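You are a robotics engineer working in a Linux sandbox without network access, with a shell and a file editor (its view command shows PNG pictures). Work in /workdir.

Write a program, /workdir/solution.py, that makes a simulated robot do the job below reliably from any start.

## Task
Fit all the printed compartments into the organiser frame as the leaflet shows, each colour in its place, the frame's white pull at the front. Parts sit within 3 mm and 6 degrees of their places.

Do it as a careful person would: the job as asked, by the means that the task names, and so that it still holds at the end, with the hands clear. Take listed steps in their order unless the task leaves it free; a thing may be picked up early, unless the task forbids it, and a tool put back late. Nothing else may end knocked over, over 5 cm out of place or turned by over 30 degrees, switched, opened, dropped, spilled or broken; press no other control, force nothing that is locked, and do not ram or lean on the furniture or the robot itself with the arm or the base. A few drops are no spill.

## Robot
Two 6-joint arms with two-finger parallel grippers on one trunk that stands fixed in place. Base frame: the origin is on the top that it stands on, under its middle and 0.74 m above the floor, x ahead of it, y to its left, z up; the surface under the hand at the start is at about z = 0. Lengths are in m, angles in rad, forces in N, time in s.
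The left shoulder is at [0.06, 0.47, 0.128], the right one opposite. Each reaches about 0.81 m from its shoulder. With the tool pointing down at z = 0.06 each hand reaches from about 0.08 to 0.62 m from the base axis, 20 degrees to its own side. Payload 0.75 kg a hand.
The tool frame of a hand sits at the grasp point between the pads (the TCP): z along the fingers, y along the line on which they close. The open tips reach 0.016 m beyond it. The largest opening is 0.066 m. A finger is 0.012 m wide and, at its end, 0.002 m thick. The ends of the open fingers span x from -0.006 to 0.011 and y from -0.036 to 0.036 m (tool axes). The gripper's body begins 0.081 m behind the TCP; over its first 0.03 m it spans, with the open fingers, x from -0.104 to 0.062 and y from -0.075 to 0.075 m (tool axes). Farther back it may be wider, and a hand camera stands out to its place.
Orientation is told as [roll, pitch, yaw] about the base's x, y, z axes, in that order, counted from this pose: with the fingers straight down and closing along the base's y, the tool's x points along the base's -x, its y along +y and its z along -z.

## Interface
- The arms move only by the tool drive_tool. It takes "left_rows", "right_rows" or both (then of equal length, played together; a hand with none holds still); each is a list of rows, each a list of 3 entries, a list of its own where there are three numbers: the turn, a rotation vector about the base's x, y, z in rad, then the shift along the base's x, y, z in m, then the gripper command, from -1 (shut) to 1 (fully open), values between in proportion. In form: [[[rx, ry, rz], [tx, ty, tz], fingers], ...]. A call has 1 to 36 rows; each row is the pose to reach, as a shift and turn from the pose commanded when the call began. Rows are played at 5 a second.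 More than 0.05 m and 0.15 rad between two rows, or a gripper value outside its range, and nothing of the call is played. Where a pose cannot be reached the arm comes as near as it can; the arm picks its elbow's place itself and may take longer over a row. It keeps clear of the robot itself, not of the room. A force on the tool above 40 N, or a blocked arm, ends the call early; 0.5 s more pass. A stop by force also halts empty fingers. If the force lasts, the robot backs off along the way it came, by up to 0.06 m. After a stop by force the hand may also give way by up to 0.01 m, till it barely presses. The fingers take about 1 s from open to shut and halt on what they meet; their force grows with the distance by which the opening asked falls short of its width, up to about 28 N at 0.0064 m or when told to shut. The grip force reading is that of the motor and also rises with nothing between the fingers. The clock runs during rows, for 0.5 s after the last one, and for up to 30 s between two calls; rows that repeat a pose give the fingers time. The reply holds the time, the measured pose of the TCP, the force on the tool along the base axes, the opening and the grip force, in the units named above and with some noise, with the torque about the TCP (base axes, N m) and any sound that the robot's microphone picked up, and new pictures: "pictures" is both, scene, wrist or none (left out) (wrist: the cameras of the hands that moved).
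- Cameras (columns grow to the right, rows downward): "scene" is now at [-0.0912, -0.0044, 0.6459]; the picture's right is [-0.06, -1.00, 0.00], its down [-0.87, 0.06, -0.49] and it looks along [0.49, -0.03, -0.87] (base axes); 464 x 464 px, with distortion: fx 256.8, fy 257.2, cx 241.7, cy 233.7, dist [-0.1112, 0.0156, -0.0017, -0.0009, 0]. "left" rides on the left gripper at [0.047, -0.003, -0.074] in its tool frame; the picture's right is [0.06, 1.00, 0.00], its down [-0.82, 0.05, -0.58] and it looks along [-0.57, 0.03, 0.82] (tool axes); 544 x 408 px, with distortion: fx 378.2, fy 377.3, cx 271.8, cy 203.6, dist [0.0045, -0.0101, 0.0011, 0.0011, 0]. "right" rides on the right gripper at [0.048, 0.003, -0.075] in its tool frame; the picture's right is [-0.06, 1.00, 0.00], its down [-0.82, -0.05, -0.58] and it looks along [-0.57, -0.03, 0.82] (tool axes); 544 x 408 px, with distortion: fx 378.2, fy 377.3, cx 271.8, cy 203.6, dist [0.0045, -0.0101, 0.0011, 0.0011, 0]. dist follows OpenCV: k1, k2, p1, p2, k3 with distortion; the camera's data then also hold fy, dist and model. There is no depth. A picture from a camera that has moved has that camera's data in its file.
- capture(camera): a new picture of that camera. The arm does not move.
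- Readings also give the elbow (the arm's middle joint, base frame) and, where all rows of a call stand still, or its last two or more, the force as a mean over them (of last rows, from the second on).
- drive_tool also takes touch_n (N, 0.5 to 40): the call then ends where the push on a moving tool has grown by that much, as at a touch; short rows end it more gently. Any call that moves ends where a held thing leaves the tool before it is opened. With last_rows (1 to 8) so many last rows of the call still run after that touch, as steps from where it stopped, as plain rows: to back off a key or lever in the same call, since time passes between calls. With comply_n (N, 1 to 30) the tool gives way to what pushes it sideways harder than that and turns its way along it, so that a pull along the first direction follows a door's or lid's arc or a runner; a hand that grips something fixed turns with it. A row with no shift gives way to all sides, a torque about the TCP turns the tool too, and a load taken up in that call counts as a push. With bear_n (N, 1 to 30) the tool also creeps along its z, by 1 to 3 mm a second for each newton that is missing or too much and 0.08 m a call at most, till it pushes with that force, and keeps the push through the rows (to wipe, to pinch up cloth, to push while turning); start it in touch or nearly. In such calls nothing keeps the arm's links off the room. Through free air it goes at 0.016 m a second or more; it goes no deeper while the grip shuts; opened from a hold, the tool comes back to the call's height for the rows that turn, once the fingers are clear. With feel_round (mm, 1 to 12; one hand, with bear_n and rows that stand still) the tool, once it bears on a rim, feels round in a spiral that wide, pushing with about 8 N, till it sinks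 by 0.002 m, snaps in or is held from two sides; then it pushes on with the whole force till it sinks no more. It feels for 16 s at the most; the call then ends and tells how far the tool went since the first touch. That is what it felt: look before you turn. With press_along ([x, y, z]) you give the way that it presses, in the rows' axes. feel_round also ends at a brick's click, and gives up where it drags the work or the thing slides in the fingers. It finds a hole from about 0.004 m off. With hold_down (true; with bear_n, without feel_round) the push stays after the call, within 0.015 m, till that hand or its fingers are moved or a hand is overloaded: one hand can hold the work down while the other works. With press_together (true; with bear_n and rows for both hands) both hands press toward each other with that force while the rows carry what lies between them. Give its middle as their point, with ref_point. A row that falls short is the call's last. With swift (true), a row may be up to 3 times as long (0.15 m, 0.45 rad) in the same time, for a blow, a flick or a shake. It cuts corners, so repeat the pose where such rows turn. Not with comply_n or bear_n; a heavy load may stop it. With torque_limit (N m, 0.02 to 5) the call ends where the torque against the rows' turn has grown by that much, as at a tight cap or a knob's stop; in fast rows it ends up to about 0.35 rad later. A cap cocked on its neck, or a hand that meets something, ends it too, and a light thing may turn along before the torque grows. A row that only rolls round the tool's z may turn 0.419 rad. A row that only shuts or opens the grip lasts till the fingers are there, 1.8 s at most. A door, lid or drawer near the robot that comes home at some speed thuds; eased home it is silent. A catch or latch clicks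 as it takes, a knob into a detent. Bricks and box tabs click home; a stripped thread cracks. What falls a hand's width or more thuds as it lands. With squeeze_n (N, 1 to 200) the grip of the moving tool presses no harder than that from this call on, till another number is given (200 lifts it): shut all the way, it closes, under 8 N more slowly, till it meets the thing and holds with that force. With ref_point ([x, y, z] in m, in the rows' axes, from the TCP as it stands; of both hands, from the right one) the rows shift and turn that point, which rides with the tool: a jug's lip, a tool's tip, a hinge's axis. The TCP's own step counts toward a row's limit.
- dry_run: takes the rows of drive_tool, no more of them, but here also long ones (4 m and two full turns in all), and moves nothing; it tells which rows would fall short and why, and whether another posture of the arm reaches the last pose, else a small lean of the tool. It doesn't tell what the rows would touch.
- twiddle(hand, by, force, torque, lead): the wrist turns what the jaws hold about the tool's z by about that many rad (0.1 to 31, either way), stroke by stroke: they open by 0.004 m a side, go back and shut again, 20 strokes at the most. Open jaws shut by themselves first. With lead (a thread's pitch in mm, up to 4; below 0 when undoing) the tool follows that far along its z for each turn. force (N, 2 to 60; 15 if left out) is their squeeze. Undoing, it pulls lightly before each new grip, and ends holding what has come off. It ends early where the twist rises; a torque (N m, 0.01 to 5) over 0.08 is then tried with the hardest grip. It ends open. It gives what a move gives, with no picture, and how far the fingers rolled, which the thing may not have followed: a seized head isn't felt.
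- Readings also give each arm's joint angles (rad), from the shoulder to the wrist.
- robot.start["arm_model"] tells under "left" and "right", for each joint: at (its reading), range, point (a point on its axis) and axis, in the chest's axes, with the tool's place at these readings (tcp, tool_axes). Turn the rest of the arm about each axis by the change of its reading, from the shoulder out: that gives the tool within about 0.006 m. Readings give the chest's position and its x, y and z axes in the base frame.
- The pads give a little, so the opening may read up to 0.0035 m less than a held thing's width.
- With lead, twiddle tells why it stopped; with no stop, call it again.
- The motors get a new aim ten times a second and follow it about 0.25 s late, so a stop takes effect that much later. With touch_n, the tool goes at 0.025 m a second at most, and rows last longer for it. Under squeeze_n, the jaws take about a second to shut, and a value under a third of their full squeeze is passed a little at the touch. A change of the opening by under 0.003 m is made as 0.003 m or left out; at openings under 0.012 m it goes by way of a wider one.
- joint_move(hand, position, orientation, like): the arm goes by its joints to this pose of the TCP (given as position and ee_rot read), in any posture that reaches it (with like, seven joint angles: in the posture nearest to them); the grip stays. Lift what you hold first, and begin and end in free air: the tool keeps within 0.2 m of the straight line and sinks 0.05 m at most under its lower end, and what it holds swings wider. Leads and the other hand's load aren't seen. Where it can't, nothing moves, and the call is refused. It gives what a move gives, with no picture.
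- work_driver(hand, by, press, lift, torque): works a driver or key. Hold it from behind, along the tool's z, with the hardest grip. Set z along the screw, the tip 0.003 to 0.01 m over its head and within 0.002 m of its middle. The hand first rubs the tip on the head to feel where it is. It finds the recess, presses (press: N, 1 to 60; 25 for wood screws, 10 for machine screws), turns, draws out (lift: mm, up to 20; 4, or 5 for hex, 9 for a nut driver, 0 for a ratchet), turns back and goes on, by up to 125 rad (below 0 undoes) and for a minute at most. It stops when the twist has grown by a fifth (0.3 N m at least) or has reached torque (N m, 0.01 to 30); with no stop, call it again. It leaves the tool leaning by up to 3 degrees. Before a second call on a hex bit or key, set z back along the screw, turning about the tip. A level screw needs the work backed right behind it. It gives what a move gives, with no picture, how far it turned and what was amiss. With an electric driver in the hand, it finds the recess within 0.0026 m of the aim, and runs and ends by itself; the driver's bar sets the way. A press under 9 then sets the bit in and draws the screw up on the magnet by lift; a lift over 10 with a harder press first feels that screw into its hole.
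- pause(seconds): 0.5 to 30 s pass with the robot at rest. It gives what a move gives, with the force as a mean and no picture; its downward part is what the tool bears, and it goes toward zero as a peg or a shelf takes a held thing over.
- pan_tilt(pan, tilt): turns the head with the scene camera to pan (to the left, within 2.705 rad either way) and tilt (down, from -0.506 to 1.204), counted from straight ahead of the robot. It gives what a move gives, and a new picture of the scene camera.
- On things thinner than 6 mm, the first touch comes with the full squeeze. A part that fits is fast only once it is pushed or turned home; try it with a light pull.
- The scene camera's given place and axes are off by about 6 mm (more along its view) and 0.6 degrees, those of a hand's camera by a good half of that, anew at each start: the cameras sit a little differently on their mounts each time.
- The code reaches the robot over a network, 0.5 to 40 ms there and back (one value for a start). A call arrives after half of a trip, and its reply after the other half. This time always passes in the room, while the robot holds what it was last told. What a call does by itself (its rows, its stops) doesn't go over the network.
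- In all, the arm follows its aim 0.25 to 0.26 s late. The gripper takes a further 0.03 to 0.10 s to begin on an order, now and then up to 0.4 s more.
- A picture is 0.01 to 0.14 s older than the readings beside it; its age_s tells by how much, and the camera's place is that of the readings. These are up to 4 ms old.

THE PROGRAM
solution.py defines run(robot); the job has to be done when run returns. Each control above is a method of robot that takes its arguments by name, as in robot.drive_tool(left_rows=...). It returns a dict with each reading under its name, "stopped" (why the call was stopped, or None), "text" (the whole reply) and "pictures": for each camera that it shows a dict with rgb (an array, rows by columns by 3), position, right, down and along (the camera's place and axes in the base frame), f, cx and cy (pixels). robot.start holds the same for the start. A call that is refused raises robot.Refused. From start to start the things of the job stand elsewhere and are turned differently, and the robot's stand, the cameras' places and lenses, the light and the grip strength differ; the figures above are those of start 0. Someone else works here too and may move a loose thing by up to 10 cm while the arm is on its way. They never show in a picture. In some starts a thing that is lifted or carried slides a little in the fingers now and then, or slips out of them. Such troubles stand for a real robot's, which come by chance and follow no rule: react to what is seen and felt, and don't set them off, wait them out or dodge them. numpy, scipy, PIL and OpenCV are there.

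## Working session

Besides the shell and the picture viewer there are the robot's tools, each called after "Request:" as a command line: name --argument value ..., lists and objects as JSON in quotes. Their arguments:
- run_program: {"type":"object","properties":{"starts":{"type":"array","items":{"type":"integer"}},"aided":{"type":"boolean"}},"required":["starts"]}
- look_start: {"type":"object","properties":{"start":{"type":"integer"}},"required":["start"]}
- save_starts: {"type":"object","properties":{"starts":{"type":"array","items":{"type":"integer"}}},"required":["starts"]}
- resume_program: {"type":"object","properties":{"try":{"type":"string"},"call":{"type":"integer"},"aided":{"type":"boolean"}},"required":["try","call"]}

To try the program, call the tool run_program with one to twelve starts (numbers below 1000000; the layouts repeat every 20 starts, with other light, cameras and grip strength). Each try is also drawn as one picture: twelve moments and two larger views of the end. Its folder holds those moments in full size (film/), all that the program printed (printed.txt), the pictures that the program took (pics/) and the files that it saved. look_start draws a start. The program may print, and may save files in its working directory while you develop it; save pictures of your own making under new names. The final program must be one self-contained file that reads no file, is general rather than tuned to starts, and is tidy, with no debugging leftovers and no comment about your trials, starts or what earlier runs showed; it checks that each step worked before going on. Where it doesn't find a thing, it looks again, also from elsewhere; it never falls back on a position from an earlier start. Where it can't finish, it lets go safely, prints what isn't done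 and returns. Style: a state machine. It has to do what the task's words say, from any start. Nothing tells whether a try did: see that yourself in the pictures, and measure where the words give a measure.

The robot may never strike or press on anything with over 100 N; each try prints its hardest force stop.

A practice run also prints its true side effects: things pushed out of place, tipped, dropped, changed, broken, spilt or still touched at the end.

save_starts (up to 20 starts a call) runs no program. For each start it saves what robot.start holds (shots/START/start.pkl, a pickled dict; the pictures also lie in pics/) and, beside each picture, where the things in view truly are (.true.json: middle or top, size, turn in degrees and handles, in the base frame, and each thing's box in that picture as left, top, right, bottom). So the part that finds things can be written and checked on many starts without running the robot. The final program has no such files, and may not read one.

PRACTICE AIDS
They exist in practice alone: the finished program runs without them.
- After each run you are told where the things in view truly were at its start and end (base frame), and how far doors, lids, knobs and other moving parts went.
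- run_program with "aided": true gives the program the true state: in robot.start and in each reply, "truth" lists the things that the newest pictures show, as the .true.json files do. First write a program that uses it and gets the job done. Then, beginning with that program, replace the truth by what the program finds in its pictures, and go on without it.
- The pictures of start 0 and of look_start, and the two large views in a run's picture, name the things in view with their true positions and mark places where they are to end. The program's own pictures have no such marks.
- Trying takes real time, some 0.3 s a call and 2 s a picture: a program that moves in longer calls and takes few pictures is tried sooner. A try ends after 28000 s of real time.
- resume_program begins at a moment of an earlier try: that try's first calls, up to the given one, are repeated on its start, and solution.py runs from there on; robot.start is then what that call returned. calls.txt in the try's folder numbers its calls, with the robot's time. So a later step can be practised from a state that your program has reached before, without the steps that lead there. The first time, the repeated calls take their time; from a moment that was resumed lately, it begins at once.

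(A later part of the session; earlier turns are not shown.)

Request:
run_program --starts '[200,201,202,203,204,205,206,207,208,209]'

```text
start 200: the program ran to its end; ended at 384 s after 156 calls; force stops 0; side effects: none; picture: runs/026_start200/film.png
truly, at the start (base frame, m): organiser frame middle [0.376, -0.045, 0.014], turned -90.0 degrees; corner compartment middle [0.412, 0.294, 0.028], turned 3.0 degrees; long compartment middle [0.438, -0.353, 0.028], turned -91.0 degrees; square compartment middle [0.229, -0.265, 0.028], turned -83.0 degrees; double compartment middle [0.447, 0.174, 0.028], turned 142.0 degrees; double compartment middle [0.338, -0.284, 0.028], turned -28.0 degrees; double compartment middle [0.237, 0.164, 0.028], turned 3.0 degrees; square compartment middle [0.321, 0.147, 0.028], turned -93.0 degrees; square compartment middle [0.228, -0.355, 0.028], turned -96.0 degrees; corner compartment middle [0.332, -0.413, 0.028], turned -91.0 degrees; square compartment middle [0.231, 0.32, 0.028], turned 28.0 degrees; square compartment middle [0.31, 0.257, 0.028], turned -77.0 degrees; parts board middle [0.339, 0.228, 0.005], turned -87.0 degrees; parts board middle [0.333, -0.351, 0.005], turned -91.0 degrees; leaflet middle [0.625, -0.065, 0.133], turned -90.0 degrees
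truly, at the end (base frame, m): organiser frame middle [0.298, -0.039, 0.014], turned -98.0 degrees; corner compartment middle [0.357, 0.021, 0.027], turned -98.0 degrees; long compartment middle [0.364, -0.094, 0.027], turned -98.0 degrees; square compartment middle [0.244, 0.013, 0.027], turned -98.0 degrees; double compartment middle [0.304, -0.041, 0.027], turned 82.0 degrees; double compartment middle [0.318, -0.11, 0.027], turned 82.0 degrees; double compartment middle [0.271, 0.055, 0.027], turned 82.0 degrees; square compartment middle [0.288, 0.008, 0.027], turned -98.0 degrees; square compartment middle [0.276, -0.081, 0.027], turned -97.0 degrees; corner compartment middle [0.25, -0.1, 0.027], turned -98.0 degrees; square compartment middle [0.333, 0.002, 0.027], turned -8.0 degrees; square compartment middle [0.237, -0.031, 0.027], turned -97.0 degrees; parts board middle [0.333, -0.351, 0.005], turned -91.0 degrees; parts board middle [0.339, 0.228, 0.005], turned -87.0 degrees
grip: the orange part is not where it was
All compartments are fitted.

start 201: the program ran to its end; ended at 395 s after 163 calls; force stops 0; side effects: none; picture: runs/026_start201/film.png
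truly, at the start (base frame, m): organiser frame middle [0.367, 0.076, 0.014], turned -92.0 degrees; corner compartment middle [0.458, 0.426, 0.028], turned 3.0 degrees; long compartment middle [0.494, -0.235, 0.028], turned -93.0 degrees; square compartment middle [0.289, -0.139, 0.028], turned -85.0 degrees; double compartment middle [0.474, 0.284, 0.028], turned -87.0 degrees; double compartment middle [0.392, -0.175, 0.028], turned -3.0 degrees; double compartment middle [0.284, 0.296, 0.028], turned 3.0 degrees; square compartment middle [0.357, 0.281, 0.028], turned 180.0 degrees; square compartment middle [0.275, -0.244, 0.028], turned 30.0 degrees; corner compartment middle [0.386, -0.291, 0.028], turned -93.0 degrees; square compartment middle [0.277, 0.435, 0.028], turned -83.0 degrees; square compartment middle [0.357, 0.389, 0.028], turned -77.0 degrees; parts board middle [0.389, -0.23, 0.005], turned -93.0 degrees; parts board middle [0.386, 0.36, 0.005], turned -87.0 degrees; leaflet middle [0.673, 0.082, 0.133], turned -90.0 degrees
truly, at the end (base frame, m): organiser frame middle [0.278, 0.039, 0.014], turned -90.0 degrees; corner compartment middle [0.329, 0.107, 0.027], turned -89.0 degrees; long compartment middle [0.352, -0.006, 0.027], turned -90.0 degrees; square compartment middle [0.216, 0.083, 0.027], turned -88.0 degrees; double compartment middle [0.283, 0.039, 0.027], turned -90.0 degrees; double compartment middle [0.307, -0.029, 0.027], turned 91.0 degrees; double compartment middle [0.238, 0.129, 0.027], turned 90.0 degrees; square compartment middle [0.262, 0.084, 0.027], turned -179.0 degrees; square compartment middle [0.262, -0.007, 0.027], turned 90.0 degrees; corner compartment middle [0.24, -0.029, 0.027], turned -89.0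 degrees; square compartment middle [0.306, 0.083, 0.027], turned -179.0 degrees; square compartment middle [0.216, 0.038, 0.027], turned -90.0 degrees; parts board middle [0.386, 0.36, 0.005], turned -87.0 degrees; parts board middle [0.389, -0.23, 0.005], turned -93.0 degrees
slide_frame: the frame is not where it was
All compartments are fitted.

start 202: the program ran to its end; ended at 397 s after 159 calls; force stops 0; side effects: none; picture: runs/026_start202/film.png
truly, at the start (base frame, m): organiser frame middle [0.419, 0.067, 0.014], turned -9.0 degrees; corner compartment middle [0.468, 0.45, 0.028], turned -119.0 degrees; long compartment middle [0.482, -0.236, 0.028], turned -89.0 degrees; square compartment middle [0.27, -0.157, 0.028], turned -81.0 degrees; double compartment middle [0.461, 0.271, 0.028], turned 169.0 degrees; double compartment middle [0.376, -0.184, 0.028], turned 1.0 degrees; double compartment middle [0.288, 0.304, 0.028], turned 1.0 degrees; square compartment middle [0.371, 0.286, 0.028], turned -95.0 degrees; square compartment middle [0.272, -0.247, 0.028], turned -94.0 degrees; corner compartment middle [0.379, -0.301, 0.028], turned -89.0 degrees; square compartment middle [0.285, 0.444, 0.028], turned -85.0 degrees; square compartment middle [0.363, 0.395, 0.028], turned -79.0 degrees; parts board middle [0.377, -0.239, 0.005], turned -89.0 degrees; parts board middle [0.391, 0.366, 0.005], turned -89.0 degrees; leaflet middle [0.682, 0.157, 0.133], turned -90.0 degrees
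truly, at the end (base frame, m): organiser frame middle [0.275, 0.017, 0.014], turned -91.0 degrees; corner compartment middle [0.326, 0.084, 0.027], turned -91.0 degrees; long compartment middle [0.347, -0.03, 0.027], turned -91.0 degrees; square compartment middle [0.214, 0.062, 0.027], turned -91.0 degrees; double compartment middle [0.281, 0.017, 0.027], turned 90.0 degrees; double compartment middle [0.302, -0.052, 0.027], turned 90.0 degrees; double compartment middle [0.236, 0.107, 0.027], turned 89.0 degrees; square compartment middle [0.259, 0.061, 0.027], turned 179.0 degrees; square compartment middle [0.258, -0.028, 0.027], turned -90.0 degrees; corner compartment middle [0.235, -0.05, 0.027], turned -91.0 degrees; square compartment middle [0.304, 0.061, 0.027], turned 180.0 degrees; square compartment middle [0.214, 0.018, 0.027], turned -91.0 degrees; parts board middle [0.391, 0.366, 0.005], turned -89.0 degrees; parts board middle [0.377, -0.239, 0.005], turned -89.0 degrees
grip: the blue part is not where it was
All compartments are fitted.

start 203: the program ran to its end; ended at 387 s after 168 calls; force stops 0; side effects: none; picture: runs/026_start203/film.png
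truly, at the start (base frame, m): organiser frame middle [0.372, -0.054, 0.014], turned -99.0 degrees; corner compartment middle [0.477, 0.265, 0.028], turned 14.0 degrees; long compartment middle [0.494, -0.344, 0.028], turned -87.0 degrees; square compartment middle [0.292, -0.291, 0.028], turned 63.0 degrees; double compartment middle [0.496, 0.134, 0.028], turned -77.0 degrees; double compartment middle [0.388, -0.277, 0.028], turned 176.0 degrees; double compartment middle [0.296, 0.176, 0.028], turned -1.0 degrees; square compartment middle [0.378, 0.155, 0.028], turned -97.0 degrees; square compartment middle [0.284, -0.362, 0.028], turned -92.0 degrees; corner compartment middle [0.393, -0.412, 0.028], turned -87.0 degrees; square compartment middle [0.287, 0.284, 0.028], turned 132.0 degrees; square compartment middle [0.374, 0.265, 0.028], turned -81.0 degrees; parts board middle [0.389, -0.35, 0.005], turned -87.0 degrees; parts board middle [0.402, 0.234, 0.005], turned -91.0 degrees; leaflet middle [0.672, -0.025, 0.133], turned -88.0 degrees
truly, at the end (base frame, m): organiser frame middle [0.277, -0.025, 0.014], turned -92.0 degrees; corner compartment middle [0.33, 0.042, 0.027], turned -92.0 degrees; long compartment middle [0.349, -0.072, 0.027], turned -92.0 degrees; square compartment middle [0.216, 0.023, 0.027], turned 88.0 degrees; double compartment middle [0.283, -0.025, 0.027], turned -92.0 degrees; double compartment middle [0.304, -0.092, 0.027], turned -92.0 degrees; double compartment middle [0.24, 0.067, 0.027], turned 88.0 degrees; square compartment middle [0.262, 0.02, 0.027], turned -91.0 degrees; square compartment middle [0.258, -0.069, 0.027], turned -91.0 degrees; corner compartment middle [0.236, -0.091, 0.027], turned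 -92.0 degrees; square compartment middle [0.307, 0.02, 0.027], turned 88.0 degrees; square compartment middle [0.216, -0.023, 0.027], turned -91.0 degrees; parts board middle [0.389, -0.35, 0.005], turned -87.0 degrees; parts board middle [0.402, 0.234, 0.005], turned -91.0 degrees
All compartments are fitted.

start 204: the program ran to its end; ended at 359 s after 154 calls; force stops 0; side effects: none; picture: runs/026_start204/film.png
truly, at the start (base frame, m): organiser frame middle [0.345, 0.041, 0.014], turned -94.0 degrees; corner compartment middle [0.426, 0.376, 0.028], turned -2.0 degrees; long compartment middle [0.444, -0.238, 0.028], turned -79.0 degrees; square compartment middle [0.222, -0.193, 0.028], turned -71.0 degrees; double compartment middle [0.431, 0.234, 0.028], turned -92.0 degrees; double compartment middle [0.331, -0.203, 0.028], turned 11.0 degrees; double compartment middle [0.242, 0.261, 0.028], turned -2.0 degrees; square compartment middle [0.324, 0.238, 0.028], turned -98.0 degrees; square compartment middle [0.238, -0.282, 0.028], turned -84.0 degrees; corner compartment middle [0.335, -0.356, 0.028], turned 102.0 degrees; square compartment middle [0.23, 0.405, 0.028], turned -27.0 degrees; square compartment middle [0.336, 0.334, 0.028], turned 10.0 degrees; parts board middle [0.341, -0.257, 0.005], turned -79.0 degrees; parts board middle [0.349, 0.317, 0.005], turned -92.0 degrees; leaflet middle [0.627, 0.031, 0.133], turned -89.0 degrees
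truly, at the end (base frame, m): organiser frame middle [0.275, 0.011, 0.014], turned -89.0 degrees; corner compartment middle [0.324, 0.08, 0.027], turned -89.0 degrees; long compartment middle [0.349, -0.033, 0.027], turned -89.0 degrees; square compartment middle [0.213, 0.055, 0.027], turned -89.0 degrees; double compartment middle [0.281, 0.012, 0.027], turned -89.0 degrees; double compartment middle [0.305, -0.056, 0.027], turned 91.0 degrees; double compartment middle [0.233, 0.1, 0.027], turned 91.0 degrees; square compartment middle [0.257, 0.056, 0.027], turned -89.0 degrees; square compartment middle [0.26, -0.034, 0.027], turned -88.0 degrees; corner compartment middle [0.238, -0.057, 0.027], turned -88.0 degrees; square compartment middle [0.303, 0.057, 0.027], turned -89.0 degrees; square compartment middle [0.213, 0.009, 0.027], turned 1.0 degrees; parts board middle [0.349, 0.317, 0.005], turned -92.0 degrees; parts board middle [0.341, -0.257, 0.005], turned -79.0 degrees
All compartments are fitted.

start 205: the program ran to its end; ended at 390 s after 164 calls; force stops 0; side effects: none; picture: runs/026_start205/film.png
truly, at the start (base frame, m): organiser frame middle [0.405, -0.015, 0.014], turned -90.0 degrees; corner compartment middle [0.47, 0.332, 0.028], turned 5.0 degrees; long compartment middle [0.486, -0.283, 0.028], turned -82.0 degrees; square compartment middle [0.266, -0.229, 0.028], turned -74.0 degrees; double compartment middle [0.509, 0.204, 0.028], turned 102.0 degrees; double compartment middle [0.374, -0.244, 0.028], turned 8.0 degrees; double compartment middle [0.301, 0.196, 0.028], turned 5.0 degrees; square compartment middle [0.386, 0.194, 0.028], turned 76.0 degrees; square compartment middle [0.279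, -0.318, 0.028], turned -87.0 degrees; corner compartment middle [0.391, -0.36, 0.028], turned -82.0 degrees; square compartment middle [0.3, 0.34, 0.028], turned -85.0 degrees; square compartment middle [0.37, 0.292, 0.028], turned -75.0 degrees; parts board middle [0.4, 0.264, 0.005], turned -85.0 degrees; parts board middle [0.382, -0.298, 0.005], turned -82.0 degrees; leaflet middle [0.675, -0.015, 0.133], turned -90.0 degrees
truly, at the end (base frame, m): organiser frame middle [0.276, -0.009, 0.014], turned -96.0 degrees; corner compartment middle [0.335, 0.053, 0.027], turned -97.0 degrees; long compartment middle [0.344, -0.062, 0.027], turned -97.0 degrees; square compartment middle [0.22, 0.043, 0.027], turned -97.0 degrees; double compartment middle [0.282, -0.009, 0.027], turned 83.0 degrees; double compartment middle [0.297, -0.079, 0.027], turned 84.0 degrees; double compartment middle [0.247, 0.085, 0.027], turned 84.0 degrees; square compartment middle [0.265, 0.038, 0.027], turned -6.0 degrees; square compartment middle [0.255, -0.052, 0.027], turned -6.0 degrees; corner compartment middle [0.23, -0.071, 0.027], turned -96.0 degrees; square compartment middle [0.31, 0.033, 0.027], turned -97.0 degrees; square compartment middle [0.215, -0.002, 0.027], turned -96.0 degrees; parts board middle [0.382, -0.298, 0.005], turned -82.0 degrees; parts board middle [0.4, 0.264, 0.005], turned -85.0 degrees
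carry: the right arm stopped: stopped in row 6 (right hand): the held thing left the tool; the commanded pose is now the measured one
All compartments are fitted.

start 206: the program ran to its end; ended at 378 s after 159 calls; force stops 0; side effects: none; picture: runs/026_start206/film.png
truly, at the start (base frame, m): organiser frame middle [0.398, 0.02, 0.014], turned -89.0 degrees; corner compartment middle [0.47, 0.382, 0.028], turned 0.0 degrees; long compartment middle [0.509, -0.289, 0.028], turned 27.0 degrees; square compartment middle [0.298, -0.169, 0.028], turned -92.0 degrees; double compartment middle [0.48, 0.24, 0.028], turned -90.0 degrees; double compartment middle [0.396, -0.217, 0.028], turned -10.0 degrees; double compartment middle [0.29, 0.26, 0.028], turned 0.0 degrees; square compartment middle [0.384, 0.257, 0.028], turned 162.0 degrees; square compartment middle [0.282, -0.258, 0.028], turned -105.0 degrees; corner compartment middle [0.352, -0.351, 0.028], turned 169.0 degrees; square compartment middle [0.29, 0.4, 0.028], turned -86.0 degrees; square compartment middle [0.367, 0.35, 0.028], turned -80.0 degrees; parts board middle [0.386, -0.271, 0.005], turned -100.0 degrees; parts board middle [0.395, 0.32, 0.005], turned -90.0 degrees; leaflet middle [0.675, 0.008, 0.133], turned -91.0 degrees
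truly, at the end (base frame, m): organiser frame middle [0.267, 0.01, 0.014], turned -89.0 degrees; corner compartment middle [0.316, 0.079, 0.027], turned -89.0 degrees; long compartment middle [0.342, -0.034, 0.027], turned 91.0 degrees; square compartment middle [0.205, 0.054, 0.027], turned -89.0 degrees; double compartment middle [0.272, 0.009, 0.027], turned -89.0 degrees; double compartment middle [0.297, -0.057, 0.027], turned 92.0 degrees; double compartment middle [0.226, 0.099, 0.027], turned 91.0 degrees; square compartment middle [0.249, 0.054, 0.027], turned 91.0 degrees; square compartment middle [0.252, -0.035, 0.027], turned -89.0 degrees; corner compartment middle [0.229, -0.058, 0.027], turned -89.0 degrees; square compartment middle [0.295, 0.055, 0.027], turned -179.0 degrees; square compartment middle [0.205, 0.008, 0.027], turned -89.0 degrees; parts board middle [0.395, 0.32, 0.005], turned -90.0 degrees; parts board middle [0.386, -0.271, 0.005], turned -100.0 degrees
All compartments are fitted.

start 207: the program ran to its end; ended at 366 s after 155 calls; force stops 0; side effects: none; picture: runs/026_start207/film.png
truly, at the start (base frame, m): organiser frame middle [0.387, -0.065, 0.014], turned -96.0 degrees; corner compartment middle [0.472, 0.278, 0.028], turned -2.0 degrees; long compartment middle [0.477, -0.386, 0.028], turned -101.0 degrees; square compartment middle [0.287, -0.262, 0.028], turned -93.0 degrees; double compartment middle [0.474, 0.147, 0.028], turned -173.0 degrees; double compartment middle [0.384, -0.312, 0.028], turned -11.0 degrees; double compartment middle [0.288, 0.163, 0.028], turned -2.0 degrees; square compartment middle [0.37, 0.14, 0.028], turned -98.0 degrees; square compartment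 middle [0.27, -0.35, 0.028], turned -106.0 degrees; corner compartment middle [0.362, -0.426, 0.028], turned -101.0 degrees; square compartment middle [0.293, 0.303, 0.028], turned -88.0 degrees; square compartment middle [0.382, 0.234, 0.028], turned -110.0 degrees; parts board middle [0.374, -0.366, 0.005], turned -101.0 degrees; parts board middle [0.395, 0.219, 0.005], turned -92.0 degrees; leaflet middle [0.668, -0.082, 0.133], turned -89.0 degrees
truly, at the end (base frame, m): organiser frame middle [0.286, -0.042, 0.014], turned -91.0 degrees; corner compartment middle [0.339, 0.025, 0.027], turned -91.0 degrees; long compartment middle [0.359, -0.089, 0.027], turned -91.0 degrees; square compartment middle [0.226, 0.004, 0.027], turned -91.0 degrees; double compartment middle [0.292, -0.043, 0.027], turned 88.0 degrees; double compartment middle [0.313, -0.111, 0.027], turned 88.0 degrees; double compartment middle [0.249, 0.049, 0.027], turned 88.0 degrees; square compartment middle [0.271, 0.003, 0.027], turned -92.0 degrees; square compartment middle [0.268, -0.086, 0.027], turned -91.0 degrees; corner compartment middle [0.245, -0.109, 0.027], turned -91.0 degrees; square compartment middle [0.316, 0.002, 0.027], turned -90.0 degrees; square compartment middle [0.225, -0.04, 0.027], turned -91.0 degrees; parts board middle [0.374, -0.366, 0.005], turned -101.0 degrees; parts board middle [0.395, 0.219, 0.005], turned -92.0 degrees
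All compartments are fitted.

start 208: the program ran to its end; ended at 415 s after 165 calls; force stops 0; side effects: none; picture: runs/026_start208/film.png
truly, at the start (base frame, m): organiser frame middle [0.383, 0.031, 0.014], turned -93.0 degrees; corner compartment middle [0.463, 0.376, 0.028], turned 3.0 degrees; long compartment middle [0.461, -0.272, 0.028], turned -98.0 degrees; square compartment middle [0.265, -0.159, 0.028], turned -90.0 degrees; double compartment middle [0.48, 0.235, 0.028], turned -87.0 degrees; double compartment middle [0.365, -0.203, 0.028], turned -8.0 degrees; double compartment middle [0.289, 0.245, 0.028], turned 3.0 degrees; square compartment middle [0.373, 0.229, 0.028], turned -93.0 degrees; square compartment middle [0.267, -0.266, 0.028], turned -156.0 degrees; corner compartment middle [0.349, -0.319, 0.028], turned -98.0 degrees; square compartment middle [0.282, 0.385, 0.028], turned -83.0 degrees; square compartment middle [0.362, 0.339, 0.028], turned -77.0 degrees; parts board middle [0.391, 0.31, 0.005], turned -87.0 degrees; parts board middle [0.357, -0.258, 0.005], turned -98.0 degrees; leaflet middle [0.679, 0.05, 0.133], turned -90.0 degrees
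truly, at the end (base frame, m): organiser frame middle [0.276, 0.024, 0.014], turned -89.0 degrees; corner compartment middle [0.326, 0.093, 0.027], turned -89.0 degrees; long compartment middle [0.35, -0.02, 0.027], turned -89.0 degrees; square compartment middle [0.215, 0.069, 0.027], turned -89.0 degrees; double compartment middle [0.283, 0.024, 0.027], turned -89.0 degrees; double compartment middle [0.306, -0.043, 0.027], turned 91.0 degrees; double compartment middle [0.236, 0.114, 0.027], turned 91.0 degrees; square compartment middle [0.259, 0.069, 0.027], turned -89.0 degrees; square compartment middle [0.261, -0.02, 0.027], turned -89.0 degrees; corner compartment middle [0.238, -0.044, 0.027], turned -89.0 degrees; square compartment middle [0.305, 0.069, 0.027], turned -89.0 degrees; square compartment middle [0.215, 0.024, 0.027], turned -89.0 degrees; parts board middle [0.391, 0.31, 0.005], turned -87.0 degrees; parts board middle [0.357, -0.258, 0.005], turned -98.0 degrees
carry: the right arm stopped: stopped in row 5 (right hand): the held thing left the tool; the commanded pose is now the measured one
grip: the blue part is not where it was
All compartments are fitted.

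start 209: the program ran to its end; ended at 389 s after 162 calls; force stops 0; side effects: none; picture: runs/026_start209/film.png
truly, at the start (base frame, m): organiser frame middle [0.36, -0.008, 0.014], turned -98.0 degrees; corner compartment middle [0.47, 0.332, 0.028], turned 0.0 degrees; long compartment middle [0.476, -0.298, 0.028], turned -90.0 degrees; square compartment middle [0.265, -0.214, 0.028], turned -82.0 degrees; double compartment middle [0.474, 0.208, 0.028], turned -59.0 degrees; double compartment middle [0.37, -0.243, 0.028], turned 0.0 degrees; double compartment middle [0.29, 0.21, 0.028], turned 0.0 degrees; square compartment middle [0.373, 0.19, 0.028], turned -96.0 degrees; square compartment middle [0.266, -0.304, 0.028], turned -95.0 degrees; corner compartment middle [0.371, -0.36, 0.028], turned -90.0 degrees; square compartment middle [0.275, 0.356, 0.028], turned 70.0 degrees; square compartment middle [0.381, 0.318, 0.028], turned 176.0 degrees; parts board middle [0.371, -0.298, 0.005], turned -90.0 degrees; parts board middle [0.395, 0.27, 0.005], turned -90.0 degrees; leaflet middle [0.67, 0.007, 0.133], turned -90.0 degrees
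truly, at the end (base frame, m): organiser frame middle [0.255, -0.013, 0.014], turned -90.0 degrees; corner compartment middle [0.306, 0.055, 0.027], turned -90.0 degrees; long compartment middle [0.328, -0.058, 0.027], turned -90.0 degrees; square compartment middle [0.193, 0.032, 0.027], turned -90.0 degrees; double compartment middle [0.26, -0.014, 0.027], turned -90.0 degrees; double compartment middle [0.283, -0.081, 0.027], turned 91.0 degrees; double compartment middle [0.216, 0.077, 0.027], turned 89.0 degrees; square compartment middle [0.237, 0.031, 0.027], turned -90.0 degrees; square compartment middle [0.238, -0.059, 0.027], turned -90.0 degrees; corner compartment middle [0.216, -0.081, 0.027], turned -90.0 degrees; square compartment middle [0.283, 0.032, 0.027], turned 0.0 degrees; square compartment middle [0.193, -0.014, 0.027], turned -180.0 degrees; parts board middle [0.371, -0.298, 0.005], turned -90.0 degrees; parts board middle [0.395, 0.27, 0.005], turned -90.0 degrees
All compartments are fitted.
```

```bash
cd /workdir && md5sum solution.py dev/final_a.py && wc -l solution.py && ls runs | tail -15 && ls runs/026_start205 && grep -n "pull_at_front" solution.py
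```

```text
589edce9ab7af537daabffdcbe1d040a  solution.py
589edce9ab7af537daabffdcbe1d040a  dev/final_a.py
1915 solution.py
025_start106
025_start108
025_start116
025_start118
025_start122
026_start200
026_start201
026_start202
026_start203
026_start204
026_start205
026_start206
026_start207
026_start208
026_start209
calls.txt
film
film.png
pics
printed.txt
solution.py
1228:    def pull_at_front(self):
1449:        if not self.scene.pull_at_front():
1684:        return better or not scene.pull_at_front()
```

```bash
cd /workdir && sed -n 1,140p solution.py
```

```text
"""Fits the printed compartments into the organiser frame, as the leaflet shows.

The head camera finds the things roughly. The hand cameras then fit edge models to them, so every
grip and every insertion is steered by the pose of the thing relative to the fingers.

The job is a state machine (class Job):

    survey -> choose -> approach -> grip -> carry -> insert -> lower -> release -> choose
    choose -> slide_frame -> survey            where the frame is turned or too far away
    grip -> set_down -> survey                 where a part has to be taken anew
    choose -> inspect -> choose -> withdraw    where no part is left

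A state that finds that its step did not work raises Setback, which leads back to survey.
"""
import cv2
import numpy as np
from scipy.spatial.transform import Rotation

MM = 0.001
DEG = np.pi / 180
inv = np.linalg.inv
norm = np.linalg.norm

# The leaflet's plan from above, the pull at its lower edge, and the order of its steps.
PLAN = ("OOTTT",
        "OYRBB",
        "WGRVA",
        "WZPAA")
STEPS = (("T", "teal"), ("O", "orange"), ("B", "blue"), ("R", "red"), ("Y", "yellow"),
         ("V", "purple"), ("G", "green"), ("W", "white"), ("P", "pink"), ("Z", "yellow"),
         ("A", "grey"))

PITCH = 45 * MM
PART_HALF = 22 * MM
PART_HEIGHT = 38 * MM
FOOT_HEIGHT = 4 * MM
FRAME_HALF = np.array([118, 95.5]) * MM
FRAME_FLOOR = 8 * MM
FRAME_HEIGHT = 28 * MM
BOARD_HEIGHT = 9 * MM
TIPPED = 55 * DEG
LEAFLET_HALF = 210 * MM
POLE_FOOT = 55 * MM
ARM_FEET_END = 575 * MM  # the table reaches at least that far to either side
FULL_OPENING = 66 * MM
PAD = np.array([2.4, 0, 16]) * MM  # between the fingertips, in the tool frame
DOWN = np.diag([-1.0, 1, -1, 1])  # the tool pointing straight down


# ---------------------------------------------------------------------------------- geometry

def shift(x=0.0, y=0.0, z=0.0):
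    pose = np.eye(4)
    pose[:3, 3] = x, y, z
    return pose


def turn(axis, angle):
    """Rotation about the x, y or z axis (0, 1, 2)."""
    i, j = (axis + 1) % 3, (axis + 2) % 3
    pose = np.eye(4)
    pose[i, i] = pose[j, j] = np.cos(angle)
    pose[j, i], pose[i, j] = np.sin(angle), -np.sin(angle)
    return pose


def planar(x, y, yaw, z=0.0):
    return shift(x, y, z) @ turn(2, yaw)


def flat(pose):
    """The x, y and yaw of a pose."""
    return np.array([pose[0, 3], pose[1, 3], np.arctan2(pose[1, 0], pose[0, 0])])


def from_twist(twist):
    """The pose of a rotation vector and a shift."""
    pose = shift(*twist[3:])
    pose[:3, :3] = Rotation.from_rotvec(twist[:3]).as_matrix()
    return pose


def to_twist(pose):
    return np.r_[Rotation.from_matrix(pose[:3, :3]).as_rotvec(), pose[:3, 3]]


def apply(pose, points):
    return points @ pose[:3, :3].T + pose[:3, 3]


def wrap(angle):
    return (angle + np.pi) % (2 * np.pi) - np.pi


def tilt(pose):
    return np.arccos(np.clip(pose[2, 2], -1, 1))


def grid(*axes):
    return np.stack(np.meshgrid(*axes, indexing="ij"), -1).reshape(-1, len(axes))


CUBE = grid((-1.0, 1.0), (-1.0, 1.0), (-1.0, 1.0))


class Boxes:
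    """A set of boxes, each given by its pose and its half sizes."""

    def __init__(self, items=()):
        self.items = list(items)
        self.inverse = np.array([inv(pose) for pose, _ in self.items]).reshape(-1, 4, 4)
        self.half = np.array([half for _, half in self.items]).reshape(-1, 1, 3)

    def __add__(self, other):
        return Boxes(self.items + other.items)

    def at(self, pose):
        return Boxes((pose @ own, half) for own, half in self.items)

    def corners(self):
        return [apply(pose, CUBE * half) for pose, half in self.items]

    def local(self, points):
        return points @ self.inverse[:, :3, :3].transpose(0, 2, 1) + self.inverse[:, None, :3, 3]

    def distance(self, points):
        """From each point to the nearest box; negative inside of one."""
        out = np.abs(self.local(points)) - self.half
        each = norm(np.maximum(out, 0), axis=2) + np.minimum(out.max(2), 0)
        return each.min(0, initial=1.0)

    def hide(self, points, eye):
        """Which of the points cannot be seen from the eye."""
        start = self.local(points)
        way = self.local(eye[None]) - start + 1e-12
        half = self.half - 0.15 * MM
        a, b = (-half - start) / way, (half - start) / way
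        enter, leave = np.minimum(a, b).max(2), np.maximum(a, b).min(2)
        return (np.maximum(enter, 0) < np.minimum(leave, 1)).any(0)
```

```bash
cd /workdir && sed -n 1100,1915p solution.py | head -420
```

```text
        gap = room[tuple(np.round(cells).astype(int).T)].min() / MM
        costs.append(max(0, 50 - gap) ** 2 * 0.01 + norm(place[:2] - near) / MM * 0.01)
    return places[np.argsort(costs)[:np.sum(np.array(costs) < 16)]]


def plan_set_down(arm, part, held, place, obstacles):
    """The tool's pose that stands the held part at a place, as upright as can be, or None.

    From a tilt of up to 45 degrees, the part settles on its feet by itself.
    """
    grip, points = inv(held), hand_points(FULL_OPENING)
    axis = np.cross(grip[:3, 2], (0, 0, -1)) + (1e-9, 0, 0)
    least = max(0, slant(grip) - MAX_SLANT + 2 * DEG)
    for angle in np.arange(least, max(least, 32 * DEG) + DEG, 14 * DEG):
        for symmetry in part.symmetries:
            tipped = from_twist(np.r_[angle * axis / norm(axis), 0, 0, 0])
            tool = resting(part, place[:3, 3], turn(2, flat(place)[2]) @ symmetry @ tipped) @ grip
            if can_lift(arm, tool) and clearance(obstacles, tool, points) > 8 * MM:
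                return tool
    return None


def viewpoint(arm, target, distance, yaw, obstacles):
    """A pose from which the hand's camera has the target in mid-picture, near a wanted yaw."""
    points = hand_points(FULL_OPENING)
    choices = grid(np.arange(-6, 6) * 30, (0, 12, 24, -12, 35), (1, 0.8)) * (DEG, DEG, 1)
    for swing, lean, share in sorted(choices, key=lambda c: abs(c[0]) + 2 * abs(c[1]) - 4 * c[2]):
        pose = planar(*target[:2], yaw + swing, target[2]) @ turn(1, lean) @ DOWN
        pose = pose @ shift(*-share * distance * CAMERA_SIGHT - CAMERA_PLACE)
        if (arm.reaches(pose) and pose[2, 3] > CARRY_LEVEL + 15 * MM
                and clearance(obstacles, pose, points) > 25 * MM):
            return pose
    raise Setback(f"the {arm.name} hand finds no place to look from")


def plan_slide(frame, obstacles):
    """Poses along which the frame slides between the obstacles to its home, pull to the front."""
    step = 5 * MM
    xs, ys = np.arange(-0.1, 0.75, step), np.arange(-0.45, 0.45, step)
    floor = grid(xs, ys, [4 * MM])
    room = np.minimum(obstacles.distance(floor), norm(floor[:, :2], axis=1) - POLE_FOOT)
    room = room.reshape(len(xs), len(ys)).astype(np.float32)
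    x, y, yaw = flat(frame.pose)
    sweep = wrap(FRAME_HOME[2] - yaw)
    yaws = yaw + sweep * np.r_[np.zeros(20), np.linspace(0, 1, int(abs(sweep) / 0.06) + 2),
                               np.ones(12)]
    corners = np.vstack((frame.body + frame.pull).corners())
    outline = cv2.convexHull(np.float32(corners[:, :2]))[:, 0]
    moves = grid(range(-2, 3), range(-2, 3))
    total = np.full(room.shape, np.inf)
    total[round((x - xs[0]) / step), round((y - ys[0]) / step)] = 0
    origins = []
    for angle in yaws:
        footprint = np.zeros((71, 71), np.uint8)
        pixels = (outline @ turn(2, angle)[:2, :2].T)[:, ::-1] / step + 35
        cv2.fillConvexPoly(footprint, np.round(pixels * 16).astype(np.int32), 1, shift=4)
        squeeze = np.maximum(15 - cv2.erode(room, footprint) / MM, 0) ** 2 * 0.02
        arrivals = np.array([np.roll(total, move, (0, 1)) + 0.1 * move @ move for move in moves])
        origins.append(arrivals.argmin(0))
        total = arrivals.min(0) + squeeze
    astray = np.hypot(xs[:, None] - FRAME_HOME[0], ys - FRAME_HOME[1]) / MM
    cell = np.array(np.unravel_index(np.argmin(total + 0.3 * astray), room.shape))
    way = []
    for angle, origin in zip(yaws[::-1], origins[::-1]):
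        place = xs[cell[0]], ys[cell[1]], angle
        if not way or place != way[-1]:
            way.append(place)
        cell = cell - moves[origin[tuple(cell)]]
    return [planar(*place) for place in way[::-1]]


def frame_pinches():
    """Poses of the tool on the frame's wall, all around it, each with its cost."""
    for k in range(4):
        a, b = np.roll(FRAME_HALF, k)
        for along in np.arange(-b + 28 * MM, b - 27 * MM, PITCH / 2):
            for yaw in (np.pi / 2, -np.pi / 2):
                for lean in LEANS[:5]:
                    grip = fingertips_at(a - 2.5 * MM, along, PINCH_HEIGHT, yaw, lean)
                    cost = abs(along) / MM * 0.01 + abs(lean) / DEG * 0.05
                    yield turn(2, k * np.pi / 2) @ grip, cost


def plan_pinch(arms, way, contents, surroundings):
    """The arm and the grip that take the frame farthest along a way, and how many poses far."""
    open_hand, shut_hand = hand_points(PINCH_OPENING), hand_points(5 * MM)
    best = np.inf, None, None, 0
    for grip, cost in frame_pinches():
        if (clearance(contents, grip, open_hand) < 4 * MM
                or clearance(surroundings, way[0] @ grip, open_hand) < 8 * MM):
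            continue
        for arm in arms:
            count, roll = 0, arm.solve(way[0] @ grip)[5]
            for pose in (place @ grip for place in way):
                last_roll, roll = roll, arm.solve(pose)[5]
                if (not arm.reaches(pose, raised(pose, 70 * MM)) or abs(roll - last_roll) > 1
                        or clearance(surroundings, pose, shut_hand) < 8 * MM):
                    break
                count += 1
            total = cost + len(way) - count + 0.1 * abs(roll)
            if count > 1 and total < best[0]:
                best = total, arm, grip, count
    return best[1:]


# ------------------------------------------------------------------------------------- scene

WORK_MIDDLE = np.array([0.35, 0.0, 0.02])
WORK_RADIUS = 0.62


class Scene:
    """What is known of the things on the table, in the head camera's view of them."""

    def __init__(self):
        self.frame = Frame()
        self.parts = [Part(letter, colour) for letter, colour in STEPS]
        self.leaflet = None
        self.ends = None  # the y of the table's right and left end
        self.boards = {}
        self.neutral = None

    def seated(self):
        return [part for part in self.parts if part.seated]

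    def loose(self):
        return [part for part in self.parts if not part.seated]

    def pull_at_front(self):
        pose = self.frame.pose
        return pose is not None and abs(wrap(flat(pose)[2] - FRAME_HOME[2])) < 10 * DEG

    def contents(self):
        """The seated parts, in the frame's axes."""
        return sum((part.body.at(part.slot) for part in self.seated()), Boxes())

    def tray(self):
        """The frame's walls and floor with the seated parts, in the frame's axes."""
        return self.frame.walls + self.contents()

    def fixtures(self):
        """What the hands have to keep clear of, besides the things of the job."""
        right, left = self.ends / MM
        return (self.leaflet + POLE + ARM_FEET + box((-200, left, 0), (1000, 2000, 1000))
                + box((-200, -2000, 0), (1000, right, 1000)))

    def board_boxes(self):
        return sum((BOARD.at(pose) for pose in self.boards.values()), Boxes())

    def others(self, but=None):
        """The loose parts whose places are known."""
        return [part for part in self.loose() if part is not but and part.pose is not None]

    def obstacles(self, but=None):
        """All that stands up from the table and the boards and is not of the frame."""
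        return sum((part.body.at(part.pose) for part in self.others(but)), self.fixtures())

    def surroundings(self, but=None):
        return self.obstacles(but) + self.board_boxes()

    def level_at(self, place):
        """The height of the surface at a place."""
        floors = self.board_boxes() + self.frame.body.at(self.frame.pose)
        gap = floors.distance(np.r_[place[:2], MM][None])[0]
        return 0.0 if len(self.boards) == 2 and gap > 10 * MM else BOARD_HEIGHT

    def frame_model(self, pose):
        """The edges and the solids of the frame and all that is seated in it."""
        seated = self.seated()
        edges = np.vstack([self.frame.edges] + [edges_at(p.slot, p.edges) for p in seated])
        solids = sum((p.walls.at(p.slot) for p in seated), self.frame.walls)
        return edges_at(pose, edges), solids.at(pose)

    @staticmethod
    def frame_likeness(picture):
        return np.where(picture.hues == HUE["wood"], -1, 1).astype(np.float32)

    def part_likeness(self, picture, part, frame):
        """How much each pixel looks like a part, leaving out what is alike in the frame."""
        same = sum((p.body.at(p.slot) for p in self.seated() if p.hue == part.hue), Boxes())
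        other = sum((p.core.at(p.slot) for p in self.seated() if p.hue != part.hue), Boxes())
        alike = picture.covered(same.at(frame))
        if part.hue == HUE["neutral"]:
            alike |= picture.covered(self.frame.halo.at(frame)) & ~picture.covered(other.at(frame))
        score = picture.likeness(part.colour)
        return np.where(alike, np.minimum(score, 0), score)

    def frame_agrees(self, picture, pose, blockers):
        """Whether the frame's outline is where the pose has it, and not a cell farther on."""
        eye = picture.pose[:3, 3]
        bare = np.float32((picture.hues == HUE["wood"]) & (picture.light > -0.7))
        dark = np.float32((picture.hues == HUE["neutral"]) & (picture.light < -0.7))
        inner = blockers + self.contents().at(pose)
        outer = inner + self.frame.halo.at(pose) + self.surroundings()
        for k in range(4):
            a, b = np.roll(FRAME_HALF, k)
            along = np.linspace(-b, b, 40) * 0.9
            side = pose @ turn(2, k * np.pi / 2)
            within = apply(side, grid(a - np.arange(10, 35, 5) * MM, along, [FRAME_FLOOR]))
            beyond = apply(side, grid(a + np.arange(10, 40, 5) * MM, along, [12 * MM]))
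            for wrong, points, solids in ((bare, within, inner), (dark, beyond, outer)):
                share, count = picture.mean(wrong, points[~solids.hide(points, eye)])
                if count > 15 and share > 0.5:
                    return False
        return True

    def find_fixtures(self, picture):
        """Finds the leaflet's lower edge, with wood before and beside it, and the table's ends."""
        step = 4 * MM
        middle = np.array([0.57, 0, 0])
        view, axis = picture.top_view(self.frame_likeness(picture), middle, 0.8, step)
        half = round(LEAFLET_HALF / step)
        template = -np.ones((2 * half + 17, 17), np.float32)
        template[8:-8, 8:] = 1
        response = cv2.filter2D(view, -1, template)
        response[:, np.abs(axis) > 0.12] = response[np.abs(axis) > 0.22] = -np.inf
        self.leaflet = LEAFLET.at(shift(*middle[:2] + axis[list(cv2.minMaxLoc(response)[3])]))
        off_table = axis[view[:, (axis > -0.37) & (axis < 0.05)].mean(1) > 0.1]
        self.ends = np.array([off_table[off_table < -ARM_FEET_END].max(initial=-0.8),
                              off_table[off_table > ARM_FEET_END].min(initial=0.8)])

    def find_frame(self, picture):
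        """Finds the frame, with its pull told by the white. Tells whether it did."""
        score = self.frame_likeness(picture)
        body = self.frame.body + self.contents()
        dark = np.where(picture.light < -0.6, score, -1)
        found = [picture.search(score, body, shift(*seed), 0.1, np.pi / 2)
                 for seed in picture.peaks(dark, WORK_MIDDLE, 0.22, 0.15, 2)]
        pose, match = max(found, key=lambda pair: pair[1], default=(None, 0))
        if match < 0.55:
            return False
        choices = pose, pose @ turn(2, np.pi)
        if self.seated():
            pose = max(choices, key=lambda choice: choice[:3, 0] @ self.frame.pose[:3, 0])
        else:
            white = np.float32(np.where(score < 0, 0.3, 1) * np.exp(picture.light))
            lines = [grid(np.arange(-25, 26, 5), [y], [22]) * MM for y in range(-110, -97, 3)]
            pulls = [max(picture.mean(white, apply(choice, line))[0] for line in lines)
                     for choice in choices]
            if max(pulls) < 1.25 * min(pulls):
                return False
            pose = choices[np.argmax(pulls)]
        fit = picture.fit(*self.frame_model(pose), pose, sigmas((0, 0, 1.5), (5, 5, 0)))
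        self.frame.pose = fit.motion @ pose
        return True

    def find_parts(self, picture, wanted):
        """Finds the wanted ones among the loose parts. Returns those that it did not find."""
        missing = []
        for part in sorted(self.loose(), key=lambda p: (p in wanted, p.hue == HUE["neutral"])):
            if part in wanted:
                score = self.part_likeness(picture, part, self.frame.pose)
                found = [picture.search(score, part.core, shift(*seed, self.level_at(seed)), 0.04,
                                        np.pi / len(part.symmetries))
                         for seed in picture.peaks(score, WORK_MIDDLE, WORK_RADIUS, PITCH, 4)]
                pose, match = max(found, key=lambda pair: pair[1], default=(None, 0))
                if match < 0.35:
                    missing.append(part)
                    continue
                part.pose = picture.on_level(pose, self.level_at(pose[:2, 3]))
            if part.pose is not None:
                for points in part.body.at(part.pose).corners():
                    picture.mask(points, 0)
        twins = [part for part in wanted if part.colour == "yellow" and part not in missing]
        if len(twins) == 2 and twins[0].pose[1, 3] < twins[1].pose[1, 3]:
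            twins[0].pose, twins[1].pose = twins[1].pose, twins[0].pose
        return missing

    def find_boards(self, picture):
        """Finds each board as the even, pale patch of wood that lies around its parts."""
        wood = (picture.hues == HUE["wood"]) & (picture.clear > 0)
        redness = picture.chroma[..., 0]
        for side in {1, -1} - set(self.boards):
            places = [part.pose[:3, 3] for part in self.others() if side * part.pose[1, 3] > 0.05]
            if len(places) < 3:
                continue
            middle = np.median(places, 0)
            patch = wood & (picture.silhouette(middle + 0.08 * CUBE * (1, 1, 0)) > 0)
            even = np.clip((np.median(redness[patch]) + 0.04 - redness) / 0.03, -1, 1)
            whole = Picture(picture.shot, picture.pose, neutral=picture.neutral)
            pose, _ = whole.search(np.float32(np.where(wood, even, 0.5)), BOARD, shift(*middle[:2]),
                                   0.07, 0.3)
            fit = picture.fit(edges_at(pose, BOARD_EDGES), Boxes(), pose,
                              sigmas((0, 0, 3), (12, 12, 0)))
            self.boards[side] = fit.motion @ pose if fit.good(0.35) else pose

    def update(self, picture, wanted):
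        """Takes in a picture of the head camera. Returns the wanted things that it lacks."""
        self.neutral = picture.neutral
        if self.leaflet is None:
            self.find_fixtures(picture)
        for points in (self.leaflet + ARM_FEET).corners():
            picture.mask(points, 0)
        sides = np.clip(self.ends + (0.05, -0.05), -WORK_RADIUS, WORK_RADIUS)
        picture.keep(grid(np.linspace(0.07, 0.62, 5), np.linspace(*sides, 9), (0, 0.04)))
        if self.frame in wanted and not self.find_frame(picture):
            return wanted
        missing = self.find_parts(picture, [thing for thing in wanted if thing is not self.frame])
        self.find_boards(picture)
        return missing


# --------------------------------------------------------------------------------------- job

PARK = (0.35, 0.45, 0.2)
TRAVEL_HEIGHT = 0.10  # of an empty hand
HEAD_POSES = ((0.0, 1.0), (0.25, 0.9), (-0.25, 0.9), (0.0, 1.15))
MAX_ATTEMPTS = 7  # for each part
MAX_SLIDES = 8
MAX_SETBACKS = 40


def corner_miss(part, offset):
    """The farthest that a corner of the part is off its seat, sideways and upwards."""
    miss = apply(offset, part.corners) - part.corners
    return norm(miss[:, :2], axis=1).max(), miss[:, 2].max()


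def sits_well(part, offset, tolerance=2.5 * MM):
    return any(max(corner_miss(part, offset @ symmetry)) < tolerance
               for symmetry in part.symmetries)


class Job:
    """The state machine. Each state is a method that returns the next state."""

    def __init__(self, robot):
        self.robot = robot
        self.arms = [Arm(robot, name) for name in ("left", "right")]
        self.scene = Scene()
        self.arm = self.part = self.grasp = None
        self.held = None  # the pose of the held part in the tool frame
        self.seen = None  # the pose of the part, as the hand last saw it
        self.setbacks = self.slides = 0
        self.inspected = False

    def run(self):
        state = self.survey
        while state:
            try:
                state = state()
            except (Setback, self.robot.Refused, ValueError, cv2.error) as setback:
                print(f"{state.__name__}: {setback}")
                self.setbacks += 1
                if self.setbacks < MAX_SETBACKS:
                    state = self.survey
                else:
                    state = self.withdraw if self.setbacks < MAX_SETBACKS + 3 else None
        undone = [f"the {part.colour} part is not fitted" for part in self.scene.loose()]
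        if not self.scene.pull_at_front():
            undone.append("the frame's pull is not at the front")
        print("Not done: " + "; ".join(undone) if undone else "All compartments are fitted.")

    # Moving about

    def lifted(self, arm, extra=0.0):
        """The way up, till neither the hand nor its load can touch anything."""
        start, way = arm.pose, []
        if self.holding(arm):
            height = CARRY_LEVEL - apply(start @ self.held, self.part.corners)[:, 2].min()
        else:
            back = drawn_back(start, 22 * MM)
            if start[2, 3] < TRAVEL_HEIGHT - 10 * MM and arm.reaches(back, reserve=False):
                start, way = back, [back]
            height = TRAVEL_HEIGHT - start[2, 3]
        tops = [raised(start, h) for h in np.arange(height + extra, 5 * MM, -10 * MM)]
        return way + [top for top in tops if arm.reaches(top, reserve=False)][:1]

    def park(self, arm, extra=0.0):
        place = shift(*np.multiply(PARK, (1, arm.side, 1)))
        if norm(arm.pose[:3, 3] - place[:3, 3]) > 0.04:
            arm.move(*self.lifted(arm, extra), place @ DOWN)

    def travel(self, arm, *poses, look=False):
        for other in self.arms:
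            if other is not arm:
                self.park(other)
        return arm.move(*self.lifted(arm), *poses, look=look)

    def holding(self, arm):
        if arm is not self.arm or self.held is None:
            return False
        if abs(arm.width - self.grasp.span) > min(6 * MM, 0.7 * self.grasp.span):
            self.held = None
        return self.held is not None

    def check_grip(self):
        if not self.holding(self.arm):
            raise Setback(f"the {self.part.colour} part is not between the fingers")

    def let_go(self, arm):
        """Opens the fingers just enough to free whatever they have."""
        arm.set_fingers(min(max(arm.width + RELEASE_GAP, 16 * MM), FULL_OPENING))
        if arm is self.arm:
            self.held = None

    def clear_hands(self):
        """Parks both arms. Only a part that is well held goes along."""
        for arm in sorted(self.arms, key=lambda arm: arm is not self.arm):
            if arm.opening == 0 and not self.holding(arm):
                self.let_go(arm)
            self.park(arm, extra=50 * MM)

    # Seeing

    def frame_pose(self, arm):
        return arm.offset @ self.scene.frame.pose if arm.frame is None else arm.frame

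    def slot_pose(self):
        return self.frame_pose(self.arm) @ self.part.slot @ self.grasp.symmetry

    def sight_frame(self, arm, picture, pose=None, blockers=Boxes()):
        """Finds the frame in a hand's picture, near where it is expected, and learns from it."""
        pose = self.frame_pose(arm) if pose is None else pose
        pivot = shift(*arm.pose[:3, 3])
        for sigma in (sigmas(0.8, 2.5), sigmas(1.5, 6)):
            fit = picture.fit(*self.scene.frame_model(pose), pivot, sigma, blockers)
            seen = fit.motion @ pose
            if fit.good() and self.scene.frame_agrees(picture, seen, blockers):
                if fit.complete():
```

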